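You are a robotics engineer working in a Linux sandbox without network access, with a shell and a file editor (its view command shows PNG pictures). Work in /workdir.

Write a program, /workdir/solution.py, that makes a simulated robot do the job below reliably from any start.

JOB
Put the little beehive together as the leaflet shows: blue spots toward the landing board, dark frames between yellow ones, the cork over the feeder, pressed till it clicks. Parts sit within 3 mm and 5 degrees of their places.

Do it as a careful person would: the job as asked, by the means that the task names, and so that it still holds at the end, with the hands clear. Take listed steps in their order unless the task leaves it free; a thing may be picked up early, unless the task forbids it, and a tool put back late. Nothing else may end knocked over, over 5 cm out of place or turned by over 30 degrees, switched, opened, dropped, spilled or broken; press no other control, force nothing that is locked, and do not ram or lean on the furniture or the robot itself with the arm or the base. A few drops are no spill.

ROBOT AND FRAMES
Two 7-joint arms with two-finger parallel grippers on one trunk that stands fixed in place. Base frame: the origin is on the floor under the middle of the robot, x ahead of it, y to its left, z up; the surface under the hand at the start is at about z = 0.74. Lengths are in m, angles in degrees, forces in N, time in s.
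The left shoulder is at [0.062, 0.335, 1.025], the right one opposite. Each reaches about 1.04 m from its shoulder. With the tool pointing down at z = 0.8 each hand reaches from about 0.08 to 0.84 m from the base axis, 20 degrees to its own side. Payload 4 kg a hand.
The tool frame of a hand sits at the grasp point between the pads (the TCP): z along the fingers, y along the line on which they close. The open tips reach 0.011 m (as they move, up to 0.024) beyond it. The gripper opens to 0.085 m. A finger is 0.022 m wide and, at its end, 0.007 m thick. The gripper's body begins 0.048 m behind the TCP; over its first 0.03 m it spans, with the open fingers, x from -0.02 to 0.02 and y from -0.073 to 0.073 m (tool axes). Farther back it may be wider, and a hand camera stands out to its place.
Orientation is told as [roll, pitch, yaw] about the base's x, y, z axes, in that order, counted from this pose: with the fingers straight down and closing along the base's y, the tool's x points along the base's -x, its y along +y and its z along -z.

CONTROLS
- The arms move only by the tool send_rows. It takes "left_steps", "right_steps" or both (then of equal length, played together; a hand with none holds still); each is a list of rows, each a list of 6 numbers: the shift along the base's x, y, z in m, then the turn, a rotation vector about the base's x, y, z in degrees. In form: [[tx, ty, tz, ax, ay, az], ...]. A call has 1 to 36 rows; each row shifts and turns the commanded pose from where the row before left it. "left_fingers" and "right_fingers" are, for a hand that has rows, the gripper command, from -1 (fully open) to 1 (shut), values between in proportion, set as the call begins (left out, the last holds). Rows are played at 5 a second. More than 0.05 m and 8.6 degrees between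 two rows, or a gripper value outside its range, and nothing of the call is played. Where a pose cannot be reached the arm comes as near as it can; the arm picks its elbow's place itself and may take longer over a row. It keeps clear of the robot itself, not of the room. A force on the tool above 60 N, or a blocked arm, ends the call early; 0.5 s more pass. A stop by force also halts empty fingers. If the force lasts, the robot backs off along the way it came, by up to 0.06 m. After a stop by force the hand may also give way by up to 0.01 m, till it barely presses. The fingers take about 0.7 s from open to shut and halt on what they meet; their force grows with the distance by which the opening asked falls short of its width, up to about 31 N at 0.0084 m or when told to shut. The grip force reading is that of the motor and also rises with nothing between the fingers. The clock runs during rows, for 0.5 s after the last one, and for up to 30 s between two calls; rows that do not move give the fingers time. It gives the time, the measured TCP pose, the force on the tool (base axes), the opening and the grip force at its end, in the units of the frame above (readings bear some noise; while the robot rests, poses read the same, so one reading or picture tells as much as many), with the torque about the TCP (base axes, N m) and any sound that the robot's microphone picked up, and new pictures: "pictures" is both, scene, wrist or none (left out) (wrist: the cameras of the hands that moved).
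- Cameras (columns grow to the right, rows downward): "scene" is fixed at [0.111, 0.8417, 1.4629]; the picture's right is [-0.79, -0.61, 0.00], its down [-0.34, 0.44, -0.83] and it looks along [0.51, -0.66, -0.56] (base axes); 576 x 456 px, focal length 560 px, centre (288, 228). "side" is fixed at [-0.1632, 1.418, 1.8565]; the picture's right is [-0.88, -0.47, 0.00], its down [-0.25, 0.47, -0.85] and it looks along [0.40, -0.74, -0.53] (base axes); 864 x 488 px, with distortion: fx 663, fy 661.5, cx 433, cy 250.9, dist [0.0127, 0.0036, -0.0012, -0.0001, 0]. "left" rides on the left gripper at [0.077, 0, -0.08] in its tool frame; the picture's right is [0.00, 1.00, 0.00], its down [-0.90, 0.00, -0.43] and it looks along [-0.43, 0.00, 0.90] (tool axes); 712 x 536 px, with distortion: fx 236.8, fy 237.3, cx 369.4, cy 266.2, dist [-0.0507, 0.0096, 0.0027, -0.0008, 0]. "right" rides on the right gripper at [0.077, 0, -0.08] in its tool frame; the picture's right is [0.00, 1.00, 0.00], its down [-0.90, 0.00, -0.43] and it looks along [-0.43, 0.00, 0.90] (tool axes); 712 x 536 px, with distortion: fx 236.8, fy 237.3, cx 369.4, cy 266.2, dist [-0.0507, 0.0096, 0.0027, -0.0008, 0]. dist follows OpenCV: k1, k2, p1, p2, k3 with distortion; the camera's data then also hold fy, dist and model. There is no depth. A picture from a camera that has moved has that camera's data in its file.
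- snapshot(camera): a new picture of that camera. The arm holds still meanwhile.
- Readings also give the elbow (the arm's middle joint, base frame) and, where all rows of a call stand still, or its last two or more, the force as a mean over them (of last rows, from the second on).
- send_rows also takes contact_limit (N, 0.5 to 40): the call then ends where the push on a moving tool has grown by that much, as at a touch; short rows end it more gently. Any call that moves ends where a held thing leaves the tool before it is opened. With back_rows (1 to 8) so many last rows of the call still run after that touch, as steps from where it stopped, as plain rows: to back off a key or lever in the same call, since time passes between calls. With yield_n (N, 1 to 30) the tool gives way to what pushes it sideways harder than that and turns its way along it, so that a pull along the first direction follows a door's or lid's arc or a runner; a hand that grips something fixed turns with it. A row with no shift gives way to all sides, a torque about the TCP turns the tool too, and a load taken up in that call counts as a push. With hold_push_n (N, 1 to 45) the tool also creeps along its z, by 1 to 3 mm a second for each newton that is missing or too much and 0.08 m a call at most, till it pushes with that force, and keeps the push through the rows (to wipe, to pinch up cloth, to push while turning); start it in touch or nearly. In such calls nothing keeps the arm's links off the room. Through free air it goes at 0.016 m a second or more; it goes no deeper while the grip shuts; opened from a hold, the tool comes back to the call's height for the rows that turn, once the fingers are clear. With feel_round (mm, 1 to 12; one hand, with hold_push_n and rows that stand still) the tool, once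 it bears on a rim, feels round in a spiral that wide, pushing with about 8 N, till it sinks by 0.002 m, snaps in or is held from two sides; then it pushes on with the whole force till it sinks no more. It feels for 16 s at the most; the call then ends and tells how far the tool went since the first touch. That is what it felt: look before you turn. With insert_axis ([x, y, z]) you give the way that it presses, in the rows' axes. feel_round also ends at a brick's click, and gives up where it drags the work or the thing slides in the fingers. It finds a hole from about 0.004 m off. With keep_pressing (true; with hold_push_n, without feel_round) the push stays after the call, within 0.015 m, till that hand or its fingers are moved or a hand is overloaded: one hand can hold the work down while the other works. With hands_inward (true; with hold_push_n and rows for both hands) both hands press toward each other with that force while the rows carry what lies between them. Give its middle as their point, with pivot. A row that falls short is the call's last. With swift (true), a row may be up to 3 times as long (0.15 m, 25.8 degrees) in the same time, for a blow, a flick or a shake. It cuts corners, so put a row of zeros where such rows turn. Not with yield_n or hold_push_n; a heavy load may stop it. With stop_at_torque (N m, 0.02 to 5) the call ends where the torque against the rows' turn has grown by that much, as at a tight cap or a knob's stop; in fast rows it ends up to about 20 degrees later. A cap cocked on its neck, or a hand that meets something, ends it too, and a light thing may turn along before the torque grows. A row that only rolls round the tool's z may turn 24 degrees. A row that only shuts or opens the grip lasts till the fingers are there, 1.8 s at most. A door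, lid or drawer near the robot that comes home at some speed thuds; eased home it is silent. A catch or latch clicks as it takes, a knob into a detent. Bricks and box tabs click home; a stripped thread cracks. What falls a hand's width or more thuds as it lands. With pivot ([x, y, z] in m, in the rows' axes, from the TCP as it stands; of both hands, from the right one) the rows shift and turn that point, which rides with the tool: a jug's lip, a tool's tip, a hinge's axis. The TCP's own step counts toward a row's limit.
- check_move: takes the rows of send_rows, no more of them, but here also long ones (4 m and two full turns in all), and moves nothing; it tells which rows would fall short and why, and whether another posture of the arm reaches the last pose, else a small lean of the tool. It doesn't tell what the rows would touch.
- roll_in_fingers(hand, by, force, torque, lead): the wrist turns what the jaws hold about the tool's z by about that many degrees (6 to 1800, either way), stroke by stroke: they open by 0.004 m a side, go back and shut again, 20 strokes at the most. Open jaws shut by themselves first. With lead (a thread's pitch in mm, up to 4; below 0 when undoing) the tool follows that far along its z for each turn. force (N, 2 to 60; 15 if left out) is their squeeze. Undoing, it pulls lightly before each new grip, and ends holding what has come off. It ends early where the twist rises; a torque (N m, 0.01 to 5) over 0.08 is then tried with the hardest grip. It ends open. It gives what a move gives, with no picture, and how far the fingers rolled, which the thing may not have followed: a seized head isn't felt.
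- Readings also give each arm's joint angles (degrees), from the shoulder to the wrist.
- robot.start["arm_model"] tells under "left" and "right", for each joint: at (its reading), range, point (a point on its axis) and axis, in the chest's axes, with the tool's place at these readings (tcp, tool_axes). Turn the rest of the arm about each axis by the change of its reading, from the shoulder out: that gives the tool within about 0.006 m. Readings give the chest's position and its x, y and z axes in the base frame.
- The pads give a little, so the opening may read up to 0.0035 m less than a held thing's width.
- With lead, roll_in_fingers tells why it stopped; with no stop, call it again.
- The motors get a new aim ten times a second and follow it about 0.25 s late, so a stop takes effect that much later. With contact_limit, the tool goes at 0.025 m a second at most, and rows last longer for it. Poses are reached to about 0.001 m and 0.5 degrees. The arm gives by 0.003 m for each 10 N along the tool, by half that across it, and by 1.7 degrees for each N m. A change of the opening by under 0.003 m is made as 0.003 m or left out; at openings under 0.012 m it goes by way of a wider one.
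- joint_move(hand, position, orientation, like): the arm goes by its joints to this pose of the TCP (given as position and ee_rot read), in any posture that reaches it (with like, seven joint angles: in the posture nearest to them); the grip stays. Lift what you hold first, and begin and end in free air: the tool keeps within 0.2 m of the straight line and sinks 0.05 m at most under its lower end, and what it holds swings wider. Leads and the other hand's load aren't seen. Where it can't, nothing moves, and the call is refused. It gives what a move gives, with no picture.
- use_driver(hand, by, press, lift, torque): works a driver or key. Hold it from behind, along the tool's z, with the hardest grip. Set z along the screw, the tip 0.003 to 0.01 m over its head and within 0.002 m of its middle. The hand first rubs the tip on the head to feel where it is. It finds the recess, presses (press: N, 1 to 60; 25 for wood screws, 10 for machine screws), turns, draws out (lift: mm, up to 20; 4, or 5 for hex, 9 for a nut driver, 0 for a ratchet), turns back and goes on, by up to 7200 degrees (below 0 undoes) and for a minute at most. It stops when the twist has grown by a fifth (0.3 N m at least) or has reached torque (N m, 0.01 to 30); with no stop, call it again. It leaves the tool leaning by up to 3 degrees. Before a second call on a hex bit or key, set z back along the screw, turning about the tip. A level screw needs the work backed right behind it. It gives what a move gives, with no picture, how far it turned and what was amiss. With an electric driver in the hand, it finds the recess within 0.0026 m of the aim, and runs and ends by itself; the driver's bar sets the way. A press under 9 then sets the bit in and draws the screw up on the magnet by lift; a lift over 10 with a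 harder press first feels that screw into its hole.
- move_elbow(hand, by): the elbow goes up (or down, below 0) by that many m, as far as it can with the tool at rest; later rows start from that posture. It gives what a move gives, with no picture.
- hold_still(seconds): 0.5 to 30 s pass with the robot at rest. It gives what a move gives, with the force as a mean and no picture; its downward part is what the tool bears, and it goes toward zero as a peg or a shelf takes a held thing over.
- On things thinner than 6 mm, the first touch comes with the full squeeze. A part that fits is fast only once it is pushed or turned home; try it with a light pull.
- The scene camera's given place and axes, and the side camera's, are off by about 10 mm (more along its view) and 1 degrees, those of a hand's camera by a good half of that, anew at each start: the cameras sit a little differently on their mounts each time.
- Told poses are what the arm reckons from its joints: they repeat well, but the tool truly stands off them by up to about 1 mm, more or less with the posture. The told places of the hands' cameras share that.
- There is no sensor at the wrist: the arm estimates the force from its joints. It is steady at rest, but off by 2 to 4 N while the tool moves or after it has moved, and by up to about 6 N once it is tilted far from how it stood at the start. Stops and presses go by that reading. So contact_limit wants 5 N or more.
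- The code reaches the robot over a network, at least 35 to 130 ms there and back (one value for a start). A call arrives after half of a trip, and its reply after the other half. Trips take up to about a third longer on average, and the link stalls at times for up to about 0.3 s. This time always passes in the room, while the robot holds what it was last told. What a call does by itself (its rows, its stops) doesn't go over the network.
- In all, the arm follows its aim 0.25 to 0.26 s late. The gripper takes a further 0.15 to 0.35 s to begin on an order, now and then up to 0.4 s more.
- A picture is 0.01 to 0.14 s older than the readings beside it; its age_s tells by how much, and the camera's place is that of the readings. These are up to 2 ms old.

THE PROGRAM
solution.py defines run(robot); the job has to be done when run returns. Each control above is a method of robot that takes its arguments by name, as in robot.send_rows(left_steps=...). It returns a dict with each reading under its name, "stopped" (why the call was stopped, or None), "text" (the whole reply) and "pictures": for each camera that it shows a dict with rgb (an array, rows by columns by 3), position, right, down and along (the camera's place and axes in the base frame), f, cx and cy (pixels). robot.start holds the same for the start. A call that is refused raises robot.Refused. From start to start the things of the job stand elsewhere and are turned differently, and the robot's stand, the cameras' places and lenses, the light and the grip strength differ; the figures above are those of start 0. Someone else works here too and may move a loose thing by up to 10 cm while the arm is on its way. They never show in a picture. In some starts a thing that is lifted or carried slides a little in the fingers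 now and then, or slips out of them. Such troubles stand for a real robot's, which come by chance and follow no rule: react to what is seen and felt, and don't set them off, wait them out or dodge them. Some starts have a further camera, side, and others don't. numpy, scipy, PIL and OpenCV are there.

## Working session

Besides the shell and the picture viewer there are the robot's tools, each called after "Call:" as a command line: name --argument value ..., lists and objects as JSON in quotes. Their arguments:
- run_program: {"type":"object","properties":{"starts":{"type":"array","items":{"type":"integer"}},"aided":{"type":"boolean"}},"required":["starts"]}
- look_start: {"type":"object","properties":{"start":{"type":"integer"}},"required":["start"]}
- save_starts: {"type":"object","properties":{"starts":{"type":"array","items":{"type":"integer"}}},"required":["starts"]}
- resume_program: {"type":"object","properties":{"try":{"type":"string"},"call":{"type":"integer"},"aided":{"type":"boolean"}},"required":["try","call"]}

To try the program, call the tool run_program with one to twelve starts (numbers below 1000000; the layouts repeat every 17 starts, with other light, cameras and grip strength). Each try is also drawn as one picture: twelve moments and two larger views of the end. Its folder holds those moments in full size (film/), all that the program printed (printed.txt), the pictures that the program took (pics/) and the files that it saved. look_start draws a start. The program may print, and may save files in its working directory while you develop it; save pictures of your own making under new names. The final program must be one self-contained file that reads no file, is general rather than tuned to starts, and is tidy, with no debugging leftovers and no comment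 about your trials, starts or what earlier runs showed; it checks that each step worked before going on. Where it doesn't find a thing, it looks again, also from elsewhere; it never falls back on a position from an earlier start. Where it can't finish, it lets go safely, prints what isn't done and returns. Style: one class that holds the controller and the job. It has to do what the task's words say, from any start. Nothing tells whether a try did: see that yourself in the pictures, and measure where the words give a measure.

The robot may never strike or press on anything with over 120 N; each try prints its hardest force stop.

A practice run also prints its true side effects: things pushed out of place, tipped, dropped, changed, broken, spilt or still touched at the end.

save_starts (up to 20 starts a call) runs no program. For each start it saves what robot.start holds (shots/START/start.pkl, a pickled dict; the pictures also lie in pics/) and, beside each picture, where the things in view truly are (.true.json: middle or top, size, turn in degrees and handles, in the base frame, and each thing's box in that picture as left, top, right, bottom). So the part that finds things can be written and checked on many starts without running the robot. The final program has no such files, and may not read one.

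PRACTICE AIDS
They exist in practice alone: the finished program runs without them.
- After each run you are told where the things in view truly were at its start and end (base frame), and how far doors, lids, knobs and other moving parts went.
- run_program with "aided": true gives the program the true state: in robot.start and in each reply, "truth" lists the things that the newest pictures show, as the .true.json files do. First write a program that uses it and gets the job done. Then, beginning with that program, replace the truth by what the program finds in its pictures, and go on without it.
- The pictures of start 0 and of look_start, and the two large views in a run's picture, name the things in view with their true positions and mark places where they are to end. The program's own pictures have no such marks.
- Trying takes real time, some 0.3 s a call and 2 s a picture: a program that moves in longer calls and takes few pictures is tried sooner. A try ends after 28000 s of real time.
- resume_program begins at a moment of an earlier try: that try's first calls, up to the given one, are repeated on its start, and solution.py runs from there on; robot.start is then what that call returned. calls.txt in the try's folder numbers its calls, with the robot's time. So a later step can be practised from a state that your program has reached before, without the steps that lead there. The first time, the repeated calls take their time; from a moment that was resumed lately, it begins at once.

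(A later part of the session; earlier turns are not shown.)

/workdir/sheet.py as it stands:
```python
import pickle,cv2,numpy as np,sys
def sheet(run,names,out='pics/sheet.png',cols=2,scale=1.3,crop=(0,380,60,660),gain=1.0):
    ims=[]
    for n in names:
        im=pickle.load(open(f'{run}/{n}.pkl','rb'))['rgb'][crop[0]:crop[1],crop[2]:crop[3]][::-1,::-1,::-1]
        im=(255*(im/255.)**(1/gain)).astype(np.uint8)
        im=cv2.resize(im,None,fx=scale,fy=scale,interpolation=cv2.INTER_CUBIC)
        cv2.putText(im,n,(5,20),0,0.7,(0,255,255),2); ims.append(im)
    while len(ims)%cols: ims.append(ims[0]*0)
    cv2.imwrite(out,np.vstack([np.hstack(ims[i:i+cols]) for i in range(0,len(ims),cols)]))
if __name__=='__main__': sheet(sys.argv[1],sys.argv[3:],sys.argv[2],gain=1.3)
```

```bash
cd /workdir; cat meas.py; cat solution.py; cat layouts.txt; cat lib0.py
```

```text
import pickle,glob,cv2,numpy as np,os
from scipy.spatial.transform import Rotation as Rot
from scipy.optimize import least_squares
from kit import rpy
np.set_printoptions(precision=4,suppress=True,linewidth=200)
al=np.array([-0.43,0,0.9028]); al/=np.linalg.norm(al)
MR=np.array([[0,1,0],np.cross(al,[0,1,0]),al]).T
MP=np.array([0.077,0,-0.0797])
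def T(R=np.eye(3),p=(0,0,0)):
    M=np.eye(4); M[:3,:3]=R; M[:3,3]=p; return M
def exp6(v): return T(Rot.from_rotvec(v[3:]).as_matrix(),v[:3])
def ap(M,P): return P@M[:3,:3].T+M[:3,3]
def flat(x,y,yaw,z=0.74): return T(Rot.from_euler('z',yaw,degrees=True).as_matrix(),[x,y,z])
class Pic:
    def __init__(s,f,usecam=False):
        d=pickle.load(open(f,'rb')); s.d=d; s.name=os.path.basename(f)[:-4]
        s.rgb=d['rgb']; s.im=cv2.GaussianBlur(s.rgb.astype(np.float32),(0,0),0.6)
        s.tool=T(rpy(*d['rot']),d['tcp'])
        s.cam0=s.tool@T(MR,MP)
        if usecam: s.cam0=T(Rot.from_matrix(np.array([d['right'],d['down'],d['along']]).T).as_matrix(),d['position'])
        s.cam=s.cam0
    def proj(s,P,cam=None):
        cam=s.cam if cam is None else cam
        q=(P-cam[:3,3])@cam[:3,:3]; z=np.maximum(q[:,2],1e-3); x=q[:,0]/z; y=q[:,1]/z
        k1,k2,p1,p2,_=s.d['dist']; r=np.minimum(x*x+y*y,6); k=1+k1*r+k2*r*r
        return np.c_[s.d['f']*(x*k+2*p1*x*y+p2*(r+2*x*x))+s.d['cx'],s.d['fy']*(y*k+p1*(r+2*y*y)+2*p2*x*y)+s.d['cy']]+PIX
    def ray(s,uv):
        K=np.array([[s.d['f'],0,s.d['cx']],[0,s.d['fy'],s.d['cy']],[0,0,1]])
        n=cv2.undistortPointsIter((np.array(uv,float)-PIX).reshape(-1,1,2),K,s.d['dist'],None,None,(3,50,1e-9)).reshape(-1,2)
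        return np.c_[n,np.ones(len(n))]@s.cam[:3,:3].T
    def ortho(s,M,x0,x1,y0,y1,res=0.00025):
        X,Y=np.meshgrid(np.arange(x0,x1,res),np.arange(y1,y0,-res))
        uv=s.proj(ap(M,np.c_[X.ravel(),Y.ravel(),0*X.ravel()])).astype(np.float32).reshape(*X.shape,2)
        return cv2.remap(s.rgb,uv[...,0],uv[...,1],cv2.INTER_CUBIC)
PIX=np.zeros(2)
def rect(x0,x1,y0,y1,z):
    c=[(x0,y0,z),(x1,y0,z),(x1,y1,z),(x0,y1,z)]
    return [(c[i],c[(i+1)%4]) for i in range(4)]
def circ(x,y,z,r,n=24):
    c=[(x+r*np.cos(a),y+r*np.sin(a),z) for a in np.linspace(0,2*np.pi,n+1)]
    return list(zip(c,c[1:]))
def hidden(P,C,boxes,eps=0.0003):
    h=np.zeros(len(P),bool); d=C-P; d=np.where(abs(d)<1e-9,1e-9,d)
    for b in boxes:
        lo=np.array(b[0::2])+eps; hi=np.array(b[1::2])-eps
        a=(lo-P)/d; c=(hi-P)/d
        t0=np.minimum(a,c).max(1); t1=np.maximum(a,c).min(1)
        h|=(t1>np.maximum(t0,0))&(t0<1)
    return h
def grip_boxes(gap):
    g=gap/2; tip=0.026
    out=[(-.04,.04,-.05,.05,-.2,-.045)]
    tip=0.011+0.013*min(1,(0.085-gap)/0.05)+0.003
    for s in(-1,1):
        a,b=sorted((s*(g-.003),s*(g+.014))); out.append((-.014,.014,a,b,-.06,tip))
        a,b=sorted((s*(g-.016),s*(g+.036))); out.append((-.022,.022,a,b,-.08,tip-.03))
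    return out
def search(pic,uv,n,R,minc=3.0):
    t=np.c_[-n[:,1],n[:,0]]; k=np.arange(-R-1.5,R+1.6,0.5); pr=0
    for o in(-1.5,-.5,.5,1.5):
        q=(uv[:,None]+o*t[:,None]+k[None,:,None]*n[:,None]).astype(np.float32)
        pr=pr+cv2.remap(pic.im,q[...,0],q[...,1],cv2.INTER_LINEAR)/4
    g=np.linalg.norm(pr[:,2:]-pr[:,:-2],axis=2); k=k[1:-1]
    pk=(g[:,1:-1]>=g[:,:-2])&(g[:,1:-1]>g[:,2:])
    sc=pk*np.minimum(g[:,1:-1],60)*np.exp(-.5*(k[1:-1]/(R*.7))**2)
    i=sc.argmax(1)+1; r=np.arange(len(uv))
    a,b,c=g[r,i-1],g[r,i],g[r,i+1]
    off=k[i]+.25*(a-c)/np.minimum(a-2*b+c,-1e-6)
    return off,(sc.max(1)>minc)*b
def fit(pics,model,par,free,ranges=(8,5,3,2,2),picsig=(0.0004,0.0012),verbose=True,step=0.004):
    """model(par)->list of (name,pose,edges,boxes)"""
    par=dict(par)
    for p in pics:
        if not hasattr(p,'dv'): p.dv=np.zeros(6)
    def cams(par): 
        return {h:exp6(np.array([par.get(h[0]+'c%d'%i,0) for i in range(6)])) for h in('left','right')}
    def pts(par,idx=None):
        out=[];ends=[]
        for nm,M,E,B in model(par):
            E=np.array(E,float); ends.append(np.stack([ap(M,E[:,0]),ap(M,E[:,1])],1))
        return np.concatenate(ends)
    for R in ranges:
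        E=pts(par); L=np.linalg.norm(E[:,1]-E[:,0],axis=1)
        ei=np.concatenate([[i]*max(1,int(l/step)) for i,l in enumerate(L)])
        et=np.concatenate([(np.arange(max(1,int(l/step)))+.5)/max(1,int(l/step)) for l in L])[:,None]
        P=E[ei,0]*(1-et)+E[ei,1]*et; D=(E[ei,1]-E[ei,0])/L[ei,None]
        obs=[]; cs=cams(par); parts=model(par)
        for p in pics:
            p.cam=p.cam0@cs[p.d['hand']]@exp6(p.dv); C=p.cam[:3,3]
            q=(P-C)@p.cam[:3,:3]; uv=p.proj(P)
            ok=(q[:,2]>.03)&(np.hypot(q[:,0],q[:,1])<1.9*q[:,2])&(uv[:,0]>12)&(uv[:,0]<700)&(uv[:,1]>12)&(uv[:,1]<524)&(np.linalg.norm(q,axis=1)<0.38)
            for nm,M,_,B in parts:
                Mi=np.linalg.inv(M); ok&=~hidden(ap(Mi,P),ap(Mi,C),B)
            Mi=np.linalg.inv(p.tool); ok&=~hidden(ap(Mi,P),ap(Mi,C),grip_boxes(p.d['gap']))
            ii=np.where(ok)[0]; p.drawn=(uv[ii],None,None)
            if len(ii)<3: obs.append(None); continue
            t=p.proj(P[ii]+D[ii]*1e-3)-uv[ii]; t/=np.linalg.norm(t,axis=1)[:,None]; n=np.c_[t[:,1],-t[:,0]]
            off,st=search(p,uv[ii],n,R)
            g=st>0; p.drawn=(uv[ii],off,g,n,ei[ii])
            obs.append((ii[g],n[g],((uv[ii]+off[:,None]*n)*n).sum(1)[g]))
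        def res(par,dvs):
            E=pts(par); P=E[ei,0]*(1-et)+E[ei,1]*et; cs=cams(par); out=[]
            for p,o,dv in zip(pics,obs,dvs):
                if o is None: out.append(np.zeros(0)); continue
                out.append((p.proj(P[o[0]],p.cam0@cs[p.d['hand']]@exp6(dv))*o[1]).sum(1)-o[2])
            return out
        for it in range(4):
            dvs=[p.dv for p in pics]; r0l=res(par,dvs); r0=np.concatenate(r0l)
            J=np.zeros((len(r0),len(free)+6*len(pics)),np.float32)
            for j,k in enumerate(free):
                h=1e-3 if 'yaw' in k or 'deg' in k else 1e-5
                J[:,j]=(np.concatenate(res({**par,k:par.get(k,0)+h},dvs))-r0)/h
            st=np.r_[0,np.cumsum([len(r) for r in r0l])]
            for j in range(6):
                rl=res(par,[d+np.eye(6)[j]*1e-5 for d in dvs])
                for i in range(len(pics)): J[st[i]:st[i+1],len(free)+6*i+j]=(rl[i]-r0l[i])/1e-5
            c=max(.4,R*.2); w=1/(1+(r0/c)**2)/ (1.0**2)/4
            H=(J.T@(J*w[:,None].astype(np.float32))).astype(float); g=J.T@(w*r0)
            pw=np.r_[[1/(5.**2) if 'yaw' in k or 'deg' in k else 1/.01**2 for k in free],np.tile([1/picsig[0]**2]*3+[1/picsig[1]**2]*3,len(pics))]
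            g[len(free):]+=pw[len(free):]*np.concatenate(dvs)
            dx=-np.linalg.solve(H+np.diag(pw),g)
            for j,k in enumerate(free): par[k]=par.get(k,0)+dx[j]
            for i,p in enumerate(pics): p.dv=p.dv+dx[len(free)+6*i:][:6]
        if verbose: print('R',R,'n',len(r0),'med',np.median(abs(r0)).round(3),'inl',(abs(r0)<.7).mean().round(2))
    cs=cams(par)
    for p in pics: p.cam=p.cam0@cs[p.d['hand']]@exp6(p.dv)
    sd=np.sqrt(np.diag(np.linalg.inv(H+np.diag(pw))))
    if verbose: print('; '.join('%s %.2f±%.2f'%((k,par[k],s) if 'yaw' in k or 'deg' in k else (k,par[k]*1e3,s*1e3)) for k,s in zip(free,sd)))
    return par
def draw(pics,names,out,scale=2,crop=(0,380,110,610),cols=2):
    ims=[]
    for nm in names:
        p=[p for p in pics if p.name==nm][0]
        im=cv2.resize((255*(p.rgb[...,::-1]/255.)**.8).astype(np.uint8),None,fx=scale,fy=scale,interpolation=cv2.INTER_CUBIC)
        uv,off,g=p.drawn[:3]
        for i,u in enumerate(uv):
            col=(0,0,255) if off is None or not g[i] else (0,255,0) if abs(off[i])<.7 else (255,0,255)
            cv2.circle(im,tuple(np.round(((u+.5)*scale-.5)*16).astype(int)),16,col,-1,cv2.LINE_AA,4)
        ims.append(im[int(crop[0]*scale):int(crop[1]*scale),int(crop[2]*scale):int(crop[3]*scale)][::-1,::-1])
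    while len(ims)%cols: ims.append(ims[0]*0)
    cv2.imwrite(out,np.vstack([np.hstack(ims[i:i+cols]) for i in range(0,len(ims),cols)]))
def grid(im,x0,y1,res,step=0.01):
    im=im[...,::-1].copy(); H,W=im.shape[:2]
    for x in np.arange(np.ceil(x0/step)*step,x0+W*res,step):
        u=int(round((x-x0)/res)); im[::4,min(u,W-1)]=(0,0,255); cv2.putText(im,'%d'%round(x*1e3),(u+1,10),0,.33,(255,255,255),1)
    for y in np.arange(np.floor(y1/step)*step,y1-H*res,-step):
        v=int(round((y1-y)/res)); im[min(v,H-1),::4]=(0,0,255); cv2.putText(im,'%d'%round(y*1e3),(0,v-1),0,.33,(255,255,255),1)
    return im
import sys; sys.path.insert(0,'/workdir')
from kit import *
def cmd(g): return float(np.clip(1-g/0.0425,-1,1))
Z=[[0.]*6]
def run(robot):
    k=Kit(robot); h='left'
    jm(k,'left',[0.45,0.4,1.05],180)
    jm(k,'right',[0.45,-0.2,1.05],200)
    k.view('right',[0.538,-0.044,0.75],0.2,270,0,'rc_0')
    k.view('right',[0.538,-0.044,0.75],0.2,180,10,'rc_1')
    k.view('right',[0.538,-0.044,0.75],0.25,130,0,'rc_3')
    k.view('right',[0.538,-0.044,0.75],0.2,90,30,'rc_2')
    def away(): k.goy('right',[0.42,-0.42,1.1],100,-40)
    away()
    for g in (0.085,0.06,0.04,0.03,0.02,0.012,0):
        k.send('left',Z*6,cmd(g)); print(g,k.last['left_finger_gap'],k.last['left_grip_force']); k.snap('left','gap%d'%(g*1000))
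    def loc(x,y,yaw,u,v): 
        a=np.radians(yaw); return [x+u*np.cos(a)-v*np.sin(a),y+u*np.sin(a)+v*np.cos(a)]
    jobs=[('slide',loc(.3826,.2075,-90.25,0,-.077),.74+.004+.024,179.75,.035,0.16),
          ('body',loc(.3813,.4379,-77.1,0,.061),.74+.089+.024,102.9,.03,0.2),
          ('honey',[.37,.0325],.74+.086+.024,180,.024,0.15),
          ('feeder',[.37,-.0096],.74+.086+.024,180,.024,0.15),
          ('excl',[.37,-.0935],.74+.086+.024,180,.024,0.15),
          ('cover',loc(.5383,-.045,-92.56,-.01,0),.74+.016+.024,87.44,.04,0.17),
          ('cork',[.4772,-.2208],.74+.010+.024,90,.05,0.12),
          ('roof',[.5814,.5413],.74+.061+.024,80.87,.04,0.2)]
    for name,xy,z,yaw,op,dist in jobs:
        top=0.96 if name in('cover','cork') else 1.0
        k.goy(h,[*xy,top],yaw,0,left_fingers=cmd(op))
        k.goy(h,[*xy,z+.02],yaw)
        k.goy(h,[*xy,z],yaw,contact_limit=8)
        k.snap(h,name+'_pre')
        k.send(h,Z*6,1.0); print('gripped',name,k.last['left_finger_gap'],k.last['left_grip_force'],k.last['left_force'])
        k.goy(h,[*xy,z+.02],yaw); k.snap(h,name+'_lift')
        k.goy(h,[*xy,top],yaw)
        r=robot.hold_still(seconds=1); print(name,'WEIGHT',r['left_mean force'],r['left_torque'],r['left_finger_gap'])
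        r=k.snap(h,name+'_held'); print([t for t in r.get('truth',[]) if t['foot_top_z'][0]>.76])
        k.goy(h,[.45,-.05+dist,1.08],yaw)
        k.goy('right',[0.45,-0.09-dist*0.1,1.075],90,-70)
        k.snap('right',name+'_side')
        if name!='body':
            R=Rot.from_euler('x',-40,degrees=True).as_matrix()@rpy(0,0,yaw)
            k.go(h,[.45,-.05+dist,1.05],R); k.send(h,Z*2)
            k.snap('right',name+'_under')
            k.go(h,[.45,-.05+dist,1.08],rpy(0,0,yaw))
        away()
        k.goy(h,[*xy,top],yaw); k.snap(h,name+'_back')
        k.goy(h,[*xy,z+.02],yaw)
        k.goy(h,[*xy,z],yaw,contact_limit=8)
        k.send(h,Z*5,cmd(op)); k.goy(h,[*xy,top],yaw)
0 ['scene', 'right', 'left', 'side'] [0.457, 0.0507, 0.9909] [0.4511, -0.3789, 1.0719] [0.0, -0.1, 0.0] [0.2, -0.1, 0.1] [0.0002, -0.0001, 1.0247] [1.0, -0.0004, 0.0]
    brood frame [0.42, -0.202, 0.793] [0.02, 0.114, 0.09] -90.0 0 [0.748, 0.838]
    brood frame [0.42, -0.327, 0.793] [0.02, 0.114, 0.09] -90.0 0 [0.748, 0.838]
    feed cork [0.564, -0.398, 0.752] [0.03, 0.03, 0.024] -110.0 0 [0.74, 0.763]
    floor slide [0.435, 0.046, 0.752] [0.164, 0.16, 0.024] -95.0 0 [0.74, 0.764]
    hive body [0.409, 0.292, 0.791] [0.21, 0.128, 0.103] -95.0 0 [0.74, 0.843]
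    hive feeder [0.42, -0.159, 0.794] [0.032, 0.114, 0.088] -90.0 0 [0.75, 0.838]
    hive floor [0.611, 0.016, 0.756] [0.259, 0.14, 0.032] -91.0 0 [0.74, 0.772]
    hive roof [0.613, 0.35, 0.778] [0.236, 0.156, 0.076] 102.0 0 [0.74, 0.816]
    honey frame [0.42, -0.117, 0.793] [0.02, 0.114, 0.09] -90.0 0 [0.748, 0.838]
    honey frame [0.42, -0.285, 0.793] [0.02, 0.114, 0.09] -90.0 0 [0.748, 0.838]
    inner cover [0.676, -0.206, 0.755] [0.21, 0.128, 0.03] 7.0 0 [0.74, 0.77]
    queen excluder [0.42, -0.243, 0.794] [0.01, 0.114, 0.088] -90.0 0 [0.75, 0.838]
1 ['scene', 'right', 'left', 'side'] [0.4552, 0.2972, 1.0613] [0.5349, -0.0949, 1.0165] [0.0, -0.1, 0.1] [0.0, -0.1, 0.0] [-0.0001, 0.0001, 1.0248] [1.0, 0.0, 0.0]
    brood frame [0.37, -0.052, 0.793] [0.02, 0.114, 0.09] -90.0 0 [0.748, 0.838]
    brood frame [0.37, -0.177, 0.793] [0.02, 0.114, 0.09] -90.0 0 [0.748, 0.838]
    feed cork [0.546, -0.199, 0.752] [0.03, 0.03, 0.024] -64.0 0 [0.74, 0.763]
    floor slide [0.376, 0.237, 0.752] [0.164, 0.16, 0.024] -83.0 0 [0.74, 0.764]
    hive body [0.387, 0.495, 0.791] [0.21, 0.128, 0.103] 123.0 0 [0.74, 0.843]
    hive feeder [0.37, -0.009, 0.794] [0.032, 0.114, 0.088] -90.0 0 [0.75, 0.838]
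    hive floor [0.597, 0.245, 0.756] [0.259, 0.14, 0.032] -88.0 0 [0.74, 0.772]
    hive roof [0.618, 0.546, 0.778] [0.236, 0.156, 0.076] 102.0 0 [0.74, 0.816]
    honey frame [0.37, 0.033, 0.793] [0.02, 0.114, 0.09] -90.0 0 [0.748, 0.838]
    honey frame [0.37, -0.135, 0.793] [0.02, 0.114, 0.09] -90.0 0 [0.748, 0.838]
    inner cover [0.597, -0.026, 0.755] [0.21, 0.128, 0.03] -66.0 0 [0.74, 0.77]
    queen excluder [0.37, -0.093, 0.794] [0.01, 0.114, 0.088] -90.0 0 [0.75, 0.838]
2 ['scene', 'right', 'left', 'side'] [0.3764, 0.0096, 1.0572] [0.432, -0.3302, 1.0581] [0.0, -0.1, 0.0] [0.0, -0.1, -0.1] [0.0, 0.0, 1.0248] [1.0, -0.0004, 0.0]
    brood frame [0.37, -0.252, 0.793] [0.02, 0.114, 0.09] -90.0 0 [0.748, 0.838]
    brood frame [0.37, -0.377, 0.793] [0.02, 0.114, 0.09] -90.0 0 [0.748, 0.838]
    feed cork [0.533, -0.471, 0.752] [0.03, 0.03, 0.024] 98.0 0 [0.74, 0.763]
    floor slide [0.34, -0.01, 0.752] [0.164, 0.16, 0.024] -154.0 0 [0.74, 0.764]
    hive body [0.375, 0.274, 0.791] [0.21, 0.128, 0.103] -73.0 0 [0.74, 0.843]
    hive feeder [0.37, -0.209, 0.794] [0.032, 0.114, 0.088] -90.0 0 [0.75, 0.838]
    hive floor [0.592, 0.008, 0.756] [0.259, 0.14, 0.032] -80.0 0 [0.74, 0.772]
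    hive roof [0.603, 0.32, 0.778] [0.236, 0.156, 0.076] 112.0 0 [0.74, 0.816]
    honey frame [0.37, -0.167, 0.793] [0.02, 0.114, 0.09] -90.0 0 [0.748, 0.838]
    honey frame [0.37, -0.335, 0.793] [0.02, 0.114, 0.09] -90.0 0 [0.748, 0.838]
    inner cover [0.528, -0.266, 0.755] [0.21, 0.128, 0.03] -89.0 0 [0.74, 0.77]
    queen excluder [0.37, -0.293, 0.794] [0.01, 0.114, 0.088] -90.0 0 [0.75, 0.838]
3 ['scene', 'right', 'left', 'side'] [0.5114, 0.1857, 1.0485] [0.4774, -0.2602, 0.9969] [0.0, -0.1, 0.0] [0.0, -0.1, -0.1] [0.0001, -0.0002, 1.0247] [1.0, -0.0004, 0.0]
    brood frame [0.42, -0.152, 0.793] [0.02, 0.114, 0.09] -90.0 0 [0.748, 0.838]
    brood frame [0.42, -0.277, 0.793] [0.02, 0.114, 0.09] -90.0 0 [0.748, 0.838]
    feed cork [0.534, -0.295, 0.752] [0.03, 0.03, 0.024] -50.0 0 [0.74, 0.763]
    floor slide [0.422, 0.097, 0.752] [0.164, 0.16, 0.024] -85.0 0 [0.74, 0.764]
    hive body [0.422, 0.408, 0.791] [0.21, 0.128, 0.103] -94.0 0 [0.74, 0.843]
< truncated lines 244-255 >
..., 0.024] 118.0 0 [0.74, 0.764]
    hive body [0.381, 0.459, 0.791] [0.21, 0.128, 0.103] -95.0 0 [0.74, 0.843]
    hive feeder [0.37, -0.009, 0.794] [0.032, 0.114, 0.088] -90.0 0 [0.75, 0.838]
    hive floor [0.587, 0.219, 0.756] [0.259, 0.14, 0.032] -89.0 0 [0.74, 0.772]
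    hive roof [0.592, 0.525, 0.778] [0.236, 0.156, 0.076] -64.0 0 [0.74, 0.816]
    honey frame [0.37, 0.033, 0.793] [0.02, 0.114, 0.09] -90.0 0 [0.748, 0.838]
    honey frame [0.37, -0.135, 0.793] [0.02, 0.114, 0.09] -90.0 0 [0.748, 0.838]
    inner cover [0.528, -0.069, 0.755] [0.21, 0.128, 0.03] 90.0 0 [0.74, 0.77]
    queen excluder [0.37, -0.093, 0.794] [0.01, 0.114, 0.088] -90.0 0 [0.75, 0.838]
5 ['scene', 'right', 'left', 'side'] [0.4382, 0.1392, 1.068] [0.4323, -0.3298, 1.0839] [-0.1, 0.1, 0.1] [0.0, -0.1, -0.1] [-0.0, 0.0001, 1.0249] [1.0, -0.0004, 0.0]
    brood frame [0.37, -0.202, 0.793] [0.02, 0.114, 0.09] -90.0 0 [0.748, 0.838]
    brood frame [0.37, -0.327, 0.793] [0.02, 0.114, 0.09] -90.0 0 [0.748, 0.838]
    feed cork [0.626, -0.39, 0.752] [0.03, 0.03, 0.024] -121.0 0 [0.74, 0.763]
    floor slide [0.383, 0.06, 0.752] [0.164, 0.16, 0.024] -85.0 0 [0.74, 0.764]
    hive body [0.384, 0.36, 0.791] [0.21, 0.128, 0.103] -116.0 0 [0.74, 0.843]
    hive feeder [0.37, -0.159, 0.794] [0.032, 0.114, 0.088] -90.0 0 [0.75, 0.838]
    hive floor [0.578, 0.083, 0.756] [0.259, 0.14, 0.032] -94.0 0 [0.74, 0.772]
    hive roof [0.608, 0.384, 0.778] [0.236, 0.156, 0.076] 80.0 0 [0.74, 0.816]
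    honey frame [0.37, -0.117, 0.793] [0.02, 0.114, 0.09] -90.0 0 [0.748, 0.838]
    honey frame [0.37, -0.285, 0.793] [0.02, 0.114, 0.09] -90.0 0 [0.748, 0.838]
    inner cover [0.622, -0.181, 0.755] [0.21, 0.128, 0.03] -94.0 0 [0.74, 0.77]
    queen excluder [0.37, -0.243, 0.794] [0.01, 0.114, 0.088] -90.0 0 [0.75, 0.838]
6 ['scene', 'right', 'left', 'side'] [0.4275, 0.1696, 1.0793] [0.4898, -0.2357, 1.0679] [0.0, 0.0, -0.1] [0.0, -0.1, -0.1] [-0.0001, -0.0, 1.0247] [1.0, -0.0004, 0.0]
    brood frame [0.47, -0.102, 0.793] [0.02, 0.114, 0.09] -90.0 0 [0.748, 0.838]
    brood frame [0.47, -0.227, 0.793] [0.02, 0.114, 0.09] -90.0 0 [0.748, 0.838]
    feed cork [0.705, -0.29, 0.752] [0.03, 0.03, 0.024] -78.0 0 [0.74, 0.763]
    floor slide [0.486, 0.142, 0.752] [0.164, 0.16, 0.024] -101.0 0 [0.74, 0.764]
    hive body [0.474, 0.391, 0.791] [0.21, 0.128, 0.103] -79.0 0 [0.74, 0.843]
    hive feeder [0.47, -0.059, 0.794] [0.032, 0.114, 0.088] -90.0 0 [0.75, 0.838]
    hive floor [0.711, 0.154, 0.756] [0.259, 0.14, 0.032] -68.0 0 [0.74, 0.772]
    hive roof [0.717, 0.453, 0.778] [0.236, 0.156, 0.076] -74.0 0 [0.74, 0.816]
    honey frame [0.47, -0.017, 0.793] [0.02, 0.114, 0.09] -90.0 0 [0.748, 0.838]
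    honey frame [0.47, -0.185, 0.793] [0.02, 0.114, 0.09] -90.0 0 [0.748, 0.838]
    inner cover [0.773, -0.125, 0.755] [0.21, 0.128, 0.03] -142.0 0 [0.74, 0.77]
    queen excluder [0.47, -0.143, 0.794] [0.01, 0.114, 0.088] -90.0 0 [0.75, 0.838]
7 ['scene', 'right', 'left', 'side'] [0.4817, 0.2512, 1.0288] [0.5146, -0.1739, 1.044] [0.0, 0.0, -0.1] [0.0, 0.0, 0.0] [-0.0, 0.0001, 1.0247] [1.0, -0.0004, 0.0]
    brood frame [0.37, -0.052, 0.793] [0.02, 0.114, 0.09] -90.0 0 [0.748, 0.838]
    brood frame [0.37, -0.177, 0.793] [0.02, 0.114, 0.09] -90.0 0 [0.748, 0.838]
    feed cork [0.477, -0.22, 0.752] [0.03, 0.03, 0.024] -100.0 0 [0.74, 0.763]
    floor slide [0.373, 0.208, 0.752] [0.164, 0.16, 0.024] -90.0 0 [0.74, 0.764]
    hive body [0.381, 0.438, 0.791] [0.21, 0.128, 0.103] -77.0 0 [0.74, 0.843]
    hive feeder [0.37, -0.009, 0.794] [0.032, 0.114, 0.088] -90.0 0 [0.75, 0.838]
    hive floor [0.6, 0.217, 0.756] [0.259, 0.14, 0.032] -90.0 0 [0.74, 0.772]
    hive roof [0.581, 0.542, 0.778] [0.236, 0.156, 0.076] -99.0 0 [0.74, 0.816]
    honey frame [0.37, 0.033, 0.793] [0.02, 0.114, 0.09] -90.0 0 [0.748, 0.838]
    honey frame [0.37, -0.135, 0.793] [0.02, 0.114, 0.09] -90.0 0 [0.748, 0.838]
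    inner cover [0.538, -0.044, 0.755] [0.21, 0.128, 0.03] -92.0 0 [0.74, 0.77]
    leaflet [0.809, 0.46, 0.873] [0.42, 0.193, 0.265] -93.0 0 [0.74, 1.005]
    queen excluder [0.37, -0.093, 0.794] [0.01, 0.114, 0.088] -90.0 0 [0.75, 0.838]
8 ['scene', 'right', 'left', 'side'] [0.5127, 0.1806, 1.0346] [0.5137, -0.1778, 0.9909] [0.0, 0.0, 0.0] [0.0, 0.0, -0.1] [-0.0001, -0.0, 1.0247] [1.0, -0.0004, 0.0]
    brood frame [0.47, -0.052, 0.793] [0.02, 0.114, 0.09] -90.0 0 [0.748, 0.838]
    brood frame [0.47, -0.177, 0.793] [0.02, 0.114, 0.09] -90.0 0 [0.748, 0.838]
    feed cork [0.607, -0.078, 0.752] [0.03, 0.03, 0.024] -58.0 0 [0.74, 0.763]
    floor slide [0.513, 0.236, 0.752] [0.164, 0.16, 0.024] -165.0 0 [0.74, 0.764]
    hive body [0.495, 0.498, 0.791] [0.21, 0.128, 0.103] 17.0 0 [0.74, 0.843]
    hive feeder [0.47, -0.009, 0.794] [0.032, 0.114, 0.088] -90.0 0 [0.75, 0.838]
    hive floor [0.716, 0.178, 0.756] [0.259, 0.14, 0.032] -88.0 0 [0.74, 0.772]
    hive roof [0.717, 0.498, 0.778] [0.236, 0.156, 0.076] 94.0 0 [0.74, 0.816]
    honey frame [0.47, 0.033, 0.793] [0.02, 0.114, 0.09] -90.0 0 [0.748, 0.838]
    honey frame [0.47, -0.135, 0.793] [0.02, 0.114, 0.09] -90.0 0 [0.748, 0.838]
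    inner cover [0.807, -0.109, 0.755] [0.21, 0.128, 0.03] 100.0 0 [0.74, 0.77]
    queen excluder [0.47, -0.093, 0.794] [0.01, 0.114, 0.088] -90.0 0 [0.75, 0.838]
9 ['scene', 'right', 'left', 'side'] [0.4991, 0.2148, 0.9965] [0.5251, -0.1408, 0.9879] [0.0, 0.0, -0.1] [-0.1, 0.0, -0.1] [-0.0001, 0.0, 1.0248] [1.0, -0.0004, 0.0]
    brood frame [0.37, -0.052, 0.793] [0.02, 0.114, 0.09] -90.0 0 [0.748, 0.838]
    brood frame [0.37, -0.177, 0.793] [0.02, 0.114, 0.09] -90.0 0 [0.748, 0.838]
    feed cork [0.504, -0.262, 0.752] [0.03, 0.03, 0.024] 15.0 0 [0.74, 0.763]
    floor slide [0.395, 0.185, 0.752] [0.164, 0.16, 0.024] -3.0 0 [0.74, 0.764]
    hive body [0.362, 0.449, 0.791] [0.21, 0.128, 0.103] -88.0 0 [0.74, 0.843]
    hive feeder [0.37, -0.009, 0.794] [0.032, 0.114, 0.088] -90.0 0 [0.75, 0.838]
    hive floor [0.62, 0.201, 0.756] [0.259, 0.14, 0.032] -83.0 0 [0.74, 0.772]
    hive roof [0.558, 0.591, 0.778] [0.236, 0.156, 0.076] -96.0 0 [0.74, 0.816]
    honey frame [0.37, 0.033, 0.793] [0.02, 0.114, 0.09] -90.0 0 [0.748, 0.838]
    honey frame [0.37, -0.135, 0.793] [0.02, 0.114, 0.09] -90.0 0 [0.748, 0.838]
    inner cover [0.562, -0.08, 0.755] [0.21, 0.128, 0.03] -94.0 0 [0.74, 0.77]
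    leaflet [0.829, 0.448, 0.873] [0.42, 0.193, 0.265] -92.0 0 [0.74, 1.005]
    queen excluder [0.37, -0.093, 0.794] [0.01, 0.114, 0.088] -90.0 0 [0.75, 0.838]
10 ['scene', 'right', 'left', 'side'] [0.5182, 0.1625, 0.9898] [0.4819, -0.2509, 1.075] [0.0, 0.0, -0.1] [0.0, -0.1, -0.1] [-0.0, 0.0002, 1.0248] [1.0, -0.0004, 0.0]
    brood frame [0.37, -0.152, 0.793] [0.02, 0.114, 0.09] -90.0 0 [0.748, 0.838]
    brood frame [0.37, -0.277, 0.793] [0.02, 0.114, 0.09] -90.0 0 [0.748, 0.838]
    feed cork [0.548, -0.202, 0.752] [0.03, 0.03, 0.024] -62.0 0 [0.74, 0.763]
    floor slide [0.375, 0.15, 0.752] [0.164, 0.16, 0.024] -84.0 0 [0.74, 0.764]
    hive body [0.358, 0.386, 0.791] [0.21, 0.128, 0.103] -98.0 0 [0.74, 0.843]
    hive feeder [0.37, -0.109, 0.794] [0.032, 0.114, 0.088] -90.0 0 [0.75, 0.838]
    hive floor [0.595, 0.137, 0.756] [0.259, 0.14, 0.032] -101.0 0 [0.74, 0.772]
    hive roof [0.57, 0.495, 0.778] [0.236, 0.156, 0.076] 114.0 0 [0.74, 0.816]
    honey frame [0.37, -0.067, 0.793] [0.02, 0.114, 0.09] -90.0 0 [0.748, 0.838]
    honey frame [0.37, -0.235, 0.793] [0.02, 0.114, 0.09] -90.0 0 [0.748, 0.838]
    inner cover [0.75, -0.154, 0.755] [0.21, 0.128, 0.03] -8.0 0 [0.74, 0.77]
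    leaflet [0.836, 0.331, 0.873] [0.42, 0.193, 0.265] -99.0 0 [0.74, 1.005]
    queen excluder [0.37, -0.193, 0.794] [0.01, 0.114, 0.088] -90.0 0 [0.75, 0.838]
11 ['scene', 'right', 'left', 'side'] [0.5384, 0.0736, 1.0333] [0.4175, -0.349, 1.0944] [0.0, 0.0, 0.0] [0.2, 0.0, -0.1] [0.0001, 0.0002, 1.0247] [1.0, -0.0004, 0.0]
    brood frame [0.42, -0.252, 0.793] [0.02, 0.114, 0.09] -90.0 0 [0.748, 0.838]
    brood frame [0.42, -0.377, 0.793] [0.02, 0.114, 0.09] -90.0 0 [0.748, 0.838]
    feed cork [0.675, -0.409, 0.752] [0.03, 0.03, 0.024] 117.0 0 [0.74, 0.763]
    floor slide [0.445, 0.031, 0.752] [0.164, 0.16, 0.024] 0.0 0 [0.74, 0.764]
    hive body [0.445, 0.254, 0.791] [0.21, 0.128, 0.103] 113.0 0 [0.74, 0.843]
    hive feeder [0.42, -0.209, 0.794] [0.032, 0.114, 0.088] -90.0 0 [0.75, 0.838]
    hive floor [0.639, -0.013, 0.756] [0.259, 0.14, 0.032] -89.0 0 [0.74, 0.772]
    hive roof [0.655, 0.327, 0.778] [0.236, 0.156, 0.076] 82.0 0 [0.74, 0.816]
    honey frame [0.42, -0.167, 0.793] [0.02, 0.114, 0.09] -90.0 0 [0.748, 0.838]
    honey frame [0.42, -0.335, 0.793] [0.02, 0.114, 0.09] -90.0 0 [0.748, 0.838]
    inner cover [0.732, -0.246, 0.755] [0.21, 0.128, 0.03] -180.0 0 [0.74, 0.77]
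    queen excluder [0.42, -0.293, 0.794] [0.01, 0.114, 0.088] -90.0 0 [0.75, 0.838]
12 ['scene', 'right', 'left', 'side'] [0.5177, 0.165, 1.0051] [0.5393, -0.3197, 0.9976] [0.0, 0.0, 0.0] [0.0, 0.0, -0.1] [0.0, -0.0001, 1.0248] [1.0, -0.0004, 0.0]
    brood frame [0.37, -0.152, 0.793] [0.02, 0.114, 0.09] -90.0 0 [0.748, 0.838]
    brood frame [0.37, -0.277, 0.793] [0.02, 0.114, 0.09] -90.0 0 [0.748, 0.838]
    feed cork [0.558, -0.351, 0.752] [0.03, 0.03, 0.024] 127.0 0 [0.74, 0.763]
    floor slide [0.374, 0.083, 0.752] [0.164, 0.16, 0.024] -67.0 0 [0.74, 0.764]
    hive body [0.413, 0.324, 0.791] [0.21, 0.128, 0.103] 93.0 0 [0.74, 0.843]
    hive feeder [0.37, -0.109, 0.794] [0.032, 0.114, 0.088] -90.0 0 [0.75, 0.838]
    hive floor [0.605, 0.141, 0.756] [0.259, 0.14, 0.032] -93.0 0 [0.74, 0.772]
    hive roof [0.594, 0.427, 0.778] [0.236, 0.156, 0.076] 96.0 0 [0.74, 0.816]
    honey frame [0.37, -0.067, 0.793] [0.02, 0.114, 0.09] -90.0 0 [0.748, 0.838]
    honey frame [0.37, -0.235, 0.793] [0.02, 0.114, 0.09] -90.0 0 [0.748, 0.838]
    inner cover [0.61, -0.161, 0.755] [0.21, 0.128, 0.03] -18.0 0 [0.74, 0.77]
    leaflet [0.822, 0.425, 0.873] [0.42, 0.193, 0.265] -96.0 0 [0.74, 1.005]
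    queen excluder [0.37, -0.193, 0.794] [0.01, 0.114, 0.088] -90.0 0 [0.75, 0.838]
13 ['scene', 'right', 'left', 'side'] [0.5307, 0.1163, 0.9899] [0.533, -0.3307, 0.9993] [0.0, 0.0, -0.1] [0.0, -0.1, 0.0] [0.0, -0.0001, 1.0248] [1.0, -0.0004, 0.0]
    brood frame [0.42, -0.202, 0.793] [0.02, 0.114, 0.09] -90.0 0 [0.748, 0.838]
    brood frame [0.42, -0.327, 0.793] [0.02, 0.114, 0.09] -90.0 0 [0.748, 0.838]
    feed cork [0.562, -0.276, 0.752] [0.03, 0.03, 0.024] 111.0 0 [0.74, 0.763]
    floor slide [0.416, 0.092, 0.752] [0.164, 0.16, 0.024] -11.0 0 [0.74, 0.764]
    hive body [0.443, 0.388, 0.791] [0.21, 0.128, 0.103] 32.0 0 [0.74, 0.843]
    hive feeder [0.42, -0.159, 0.794] [0.032, 0.114, 0.088] -90.0 0 [0.75, 0.838]
    hive floor [0.661, 0.097, 0.756] [0.259, 0.14, 0.032] -74.0 0 [0.74, 0.772]
    hive roof [0.68, 0.443, 0.778] [0.236, 0.156, 0.076] -100.0 0 [0.74, 0.816]
    honey frame [0.42, -0.117, 0.793] [0.02, 0.114, 0.09] -90.0 0 [0.748, 0.838]
    honey frame [0.42, -0.285, 0.793] [0.02, 0.114, 0.09] -90.0 0 [0.748, 0.838]
    inner cover [0.731, -0.199, 0.755] [0.21, 0.128, 0.03] -4.0 0 [0.74, 0.77]
    leaflet [0.904, 0.303, 0.873] [0.42, 0.193, 0.265] -94.0 0 [0.74, 1.005]
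    queen excluder [0.42, -0.243, 0.794] [0.01, 0.114, 0.088] -90.0 0 [0.75, 0.838]
14 ['scene', 'right', 'left', 'side'] [0.4868, 0.2416, 1.0706] [0.4908, -0.2342, 1.0016] [0.0, 0.0, -0.1] [0.0, -0.1, -0.3] [0.0002, -0.0, 1.0248] [1.0, 0.0, 0.0]
    brood frame [0.42, -0.102, 0.793] [0.02, 0.114, 0.09] -90.0 0 [0.748, 0.838]
    brood frame [0.42, -0.227, 0.793] [0.02, 0.114, 0.09] -90.0 0 [0.748, 0.838]
    feed cork [0.511, -0.26, 0.752] [0.03, 0.03, 0.024] 174.0 0 [0.74, 0.763]
    floor slide [0.454, 0.143, 0.752] [0.164, 0.16, 0.024] -93.0 0 [0.74, 0.764]
    hive body [0.437, 0.366, 0.791] [0.21, 0.128, 0.103] 95.0 0 [0.74, 0.843]
    hive feeder [0.42, -0.059, 0.794] [0.032, 0.114, 0.088] -90.0 0 [0.75, 0.838]
    hive floor [0.633, 0.16, 0.756] [0.259, 0.14, 0.032] -93.0 0 [0.74, 0.772]
    hive roof [0.653, 0.462, 0.778] [0.236, 0.156, 0.076] -68.0 0 [0.74, 0.816]
    honey frame [0.42, -0.017, 0.793] [0.02, 0.114, 0.09] -90.0 0 [0.748, 0.838]
    honey frame [0.42, -0.185, 0.793] [0.02, 0.114, 0.09] -90.0 0 [0.748, 0.838]
    inner cover [0.647, -0.113, 0.755] [0.21, 0.128, 0.03] -69.0 0 [0.74, 0.77]
    queen excluder [0.42, -0.143, 0.794] [0.01, 0.114, 0.088] -90.0 0 [0.75, 0.838]
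15 ['scene', 'right', 'left', 'side'] [0.4517, 0.085, 1.0785] [0.4389, -0.3203, 1.0595] [-0.1, 0.0, 0.0] [0.0, 0.0, 0.0] [0.0002, -0.0, 1.0249] [1.0, -0.0004, 0.0]
    brood frame [0.37, -0.202, 0.793] [0.02, 0.114, 0.09] -90.0 0 [0.748, 0.838]
    brood frame [0.37, -0.327, 0.793] [0.02, 0.114, 0.09] -90.0 0 [0.748, 0.838]
    feed cork [0.534, -0.408, 0.752] [0.03, 0.03, 0.024] -82.0 0 [0.74, 0.763]
    floor slide [0.361, 0.068, 0.752] [0.164, 0.16, 0.024] -19.0 0 [0.74, 0.764]
    hive body [0.416, 0.317, 0.791] [0.21, 0.128, 0.103] -79.0 0 [0.74, 0.843]
    hive feeder [0.37, -0.159, 0.794] [0.032, 0.114, 0.088] -90.0 0 [0.75, 0.838]
    hive floor [0.606, 0.024, 0.756] [0.259, 0.14, 0.032] -70.0 0 [0.74, 0.772]
    hive roof [0.604, 0.358, 0.778] [0.236, 0.156, 0.076] -92.0 0 [0.74, 0.816]
    honey frame [0.37, -0.117, 0.793] [0.02, 0.114, 0.09] -90.0 0 [0.748, 0.838]
    honey frame [0.37, -0.285, 0.793] [0.02, 0.114, 0.09] -90.0 0 [0.748, 0.838]
    inner cover [0.614, -0.238, 0.755] [0.21, 0.128, 0.03] 2.0 0 [0.74, 0.77]
    queen excluder [0.37, -0.243, 0.794] [0.01, 0.114, 0.088] -90.0 0 [0.75, 0.838]
16 ['scene', 'right', 'left', 'side'] [0.4996, 0.213, 1.0495] [0.4455, -0.114, 1.0801] [-0.1, 0.0, 0.0] [0.0, 0.0, 0.0] [-0.0, -0.0001, 1.025] [1.0, -0.0004, 0.0]
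    brood frame [0.37, -0.052, 0.793] [0.02, 0.114, 0.09] -90.0 0 [0.748, 0.838]
    brood frame [0.37, -0.177, 0.793] [0.02, 0.114, 0.09] -90.0 0 [0.748, 0.838]
    feed cork [0.524, -0.106, 0.752] [0.03, 0.03, 0.024] -108.0 0 [0.74, 0.763]
    floor slide [0.368, 0.184, 0.752] [0.164, 0.16, 0.024] 141.0 0 [0.74, 0.764]
    hive body [0.348, 0.462, 0.791] [0.21, 0.128, 0.103] 91.0 0 [0.74, 0.843]
    hive feeder [0.37, -0.009, 0.794] [0.032, 0.114, 0.088] -90.0 0 [0.75, 0.838]
    hive floor [0.672, 0.175, 0.756] [0.259, 0.14, 0.032] 2.0 0 [0.74, 0.772]
    hive roof [0.55, 0.452, 0.778] [0.236, 0.156, 0.076] 110.0 0 [0.74, 0.816]
    honey frame [0.37, 0.033, 0.793] [0.02, 0.114, 0.09] -90.0 0 [0.748, 0.838]
    honey frame [0.37, -0.135, 0.793] [0.02, 0.114, 0.09] -90.0 0 [0.748, 0.838]
    inner cover [0.696, -0.045, 0.755] [0.21, 0.128, 0.03] 57.0 0 [0.74, 0.77]
    queen excluder [0.37, -0.093, 0.794] [0.01, 0.114, 0.088] -90.0 0 [0.75, 0.838]
import pickle, json, numpy as np, glob
def load(n): return pickle.load(open(f'shots/{n}/start.pkl','rb'))
def truth(n):
    out={}
    for f in glob.glob(f'shots/{n}/pics/*.true.json'):
        for t in json.load(open(f))['things']:
            out[(t['name'],tuple(t['centre']))]=t
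    return list(out.values())
```

```bash
cd /workdir; python3 sheet.py runs/008_start7 pics/s1.png slide_pre slide_held slide_side slide_under body_held body_side; python3 sheet.py runs/008_start7 pics/s2.png cover_held cover_side cover_under roof_held roof_side roof_under; python3 sheet.py runs/008_start7 pics/s3.png honey_pre honey_lift feeder_pre feeder_held feeder_side feeder_under;  python3 sheet.py runs/008_start7 pics/s4.png excl_held excl_side excl_under excl_back cork_pre cork_held
```

```text
(no output)
```

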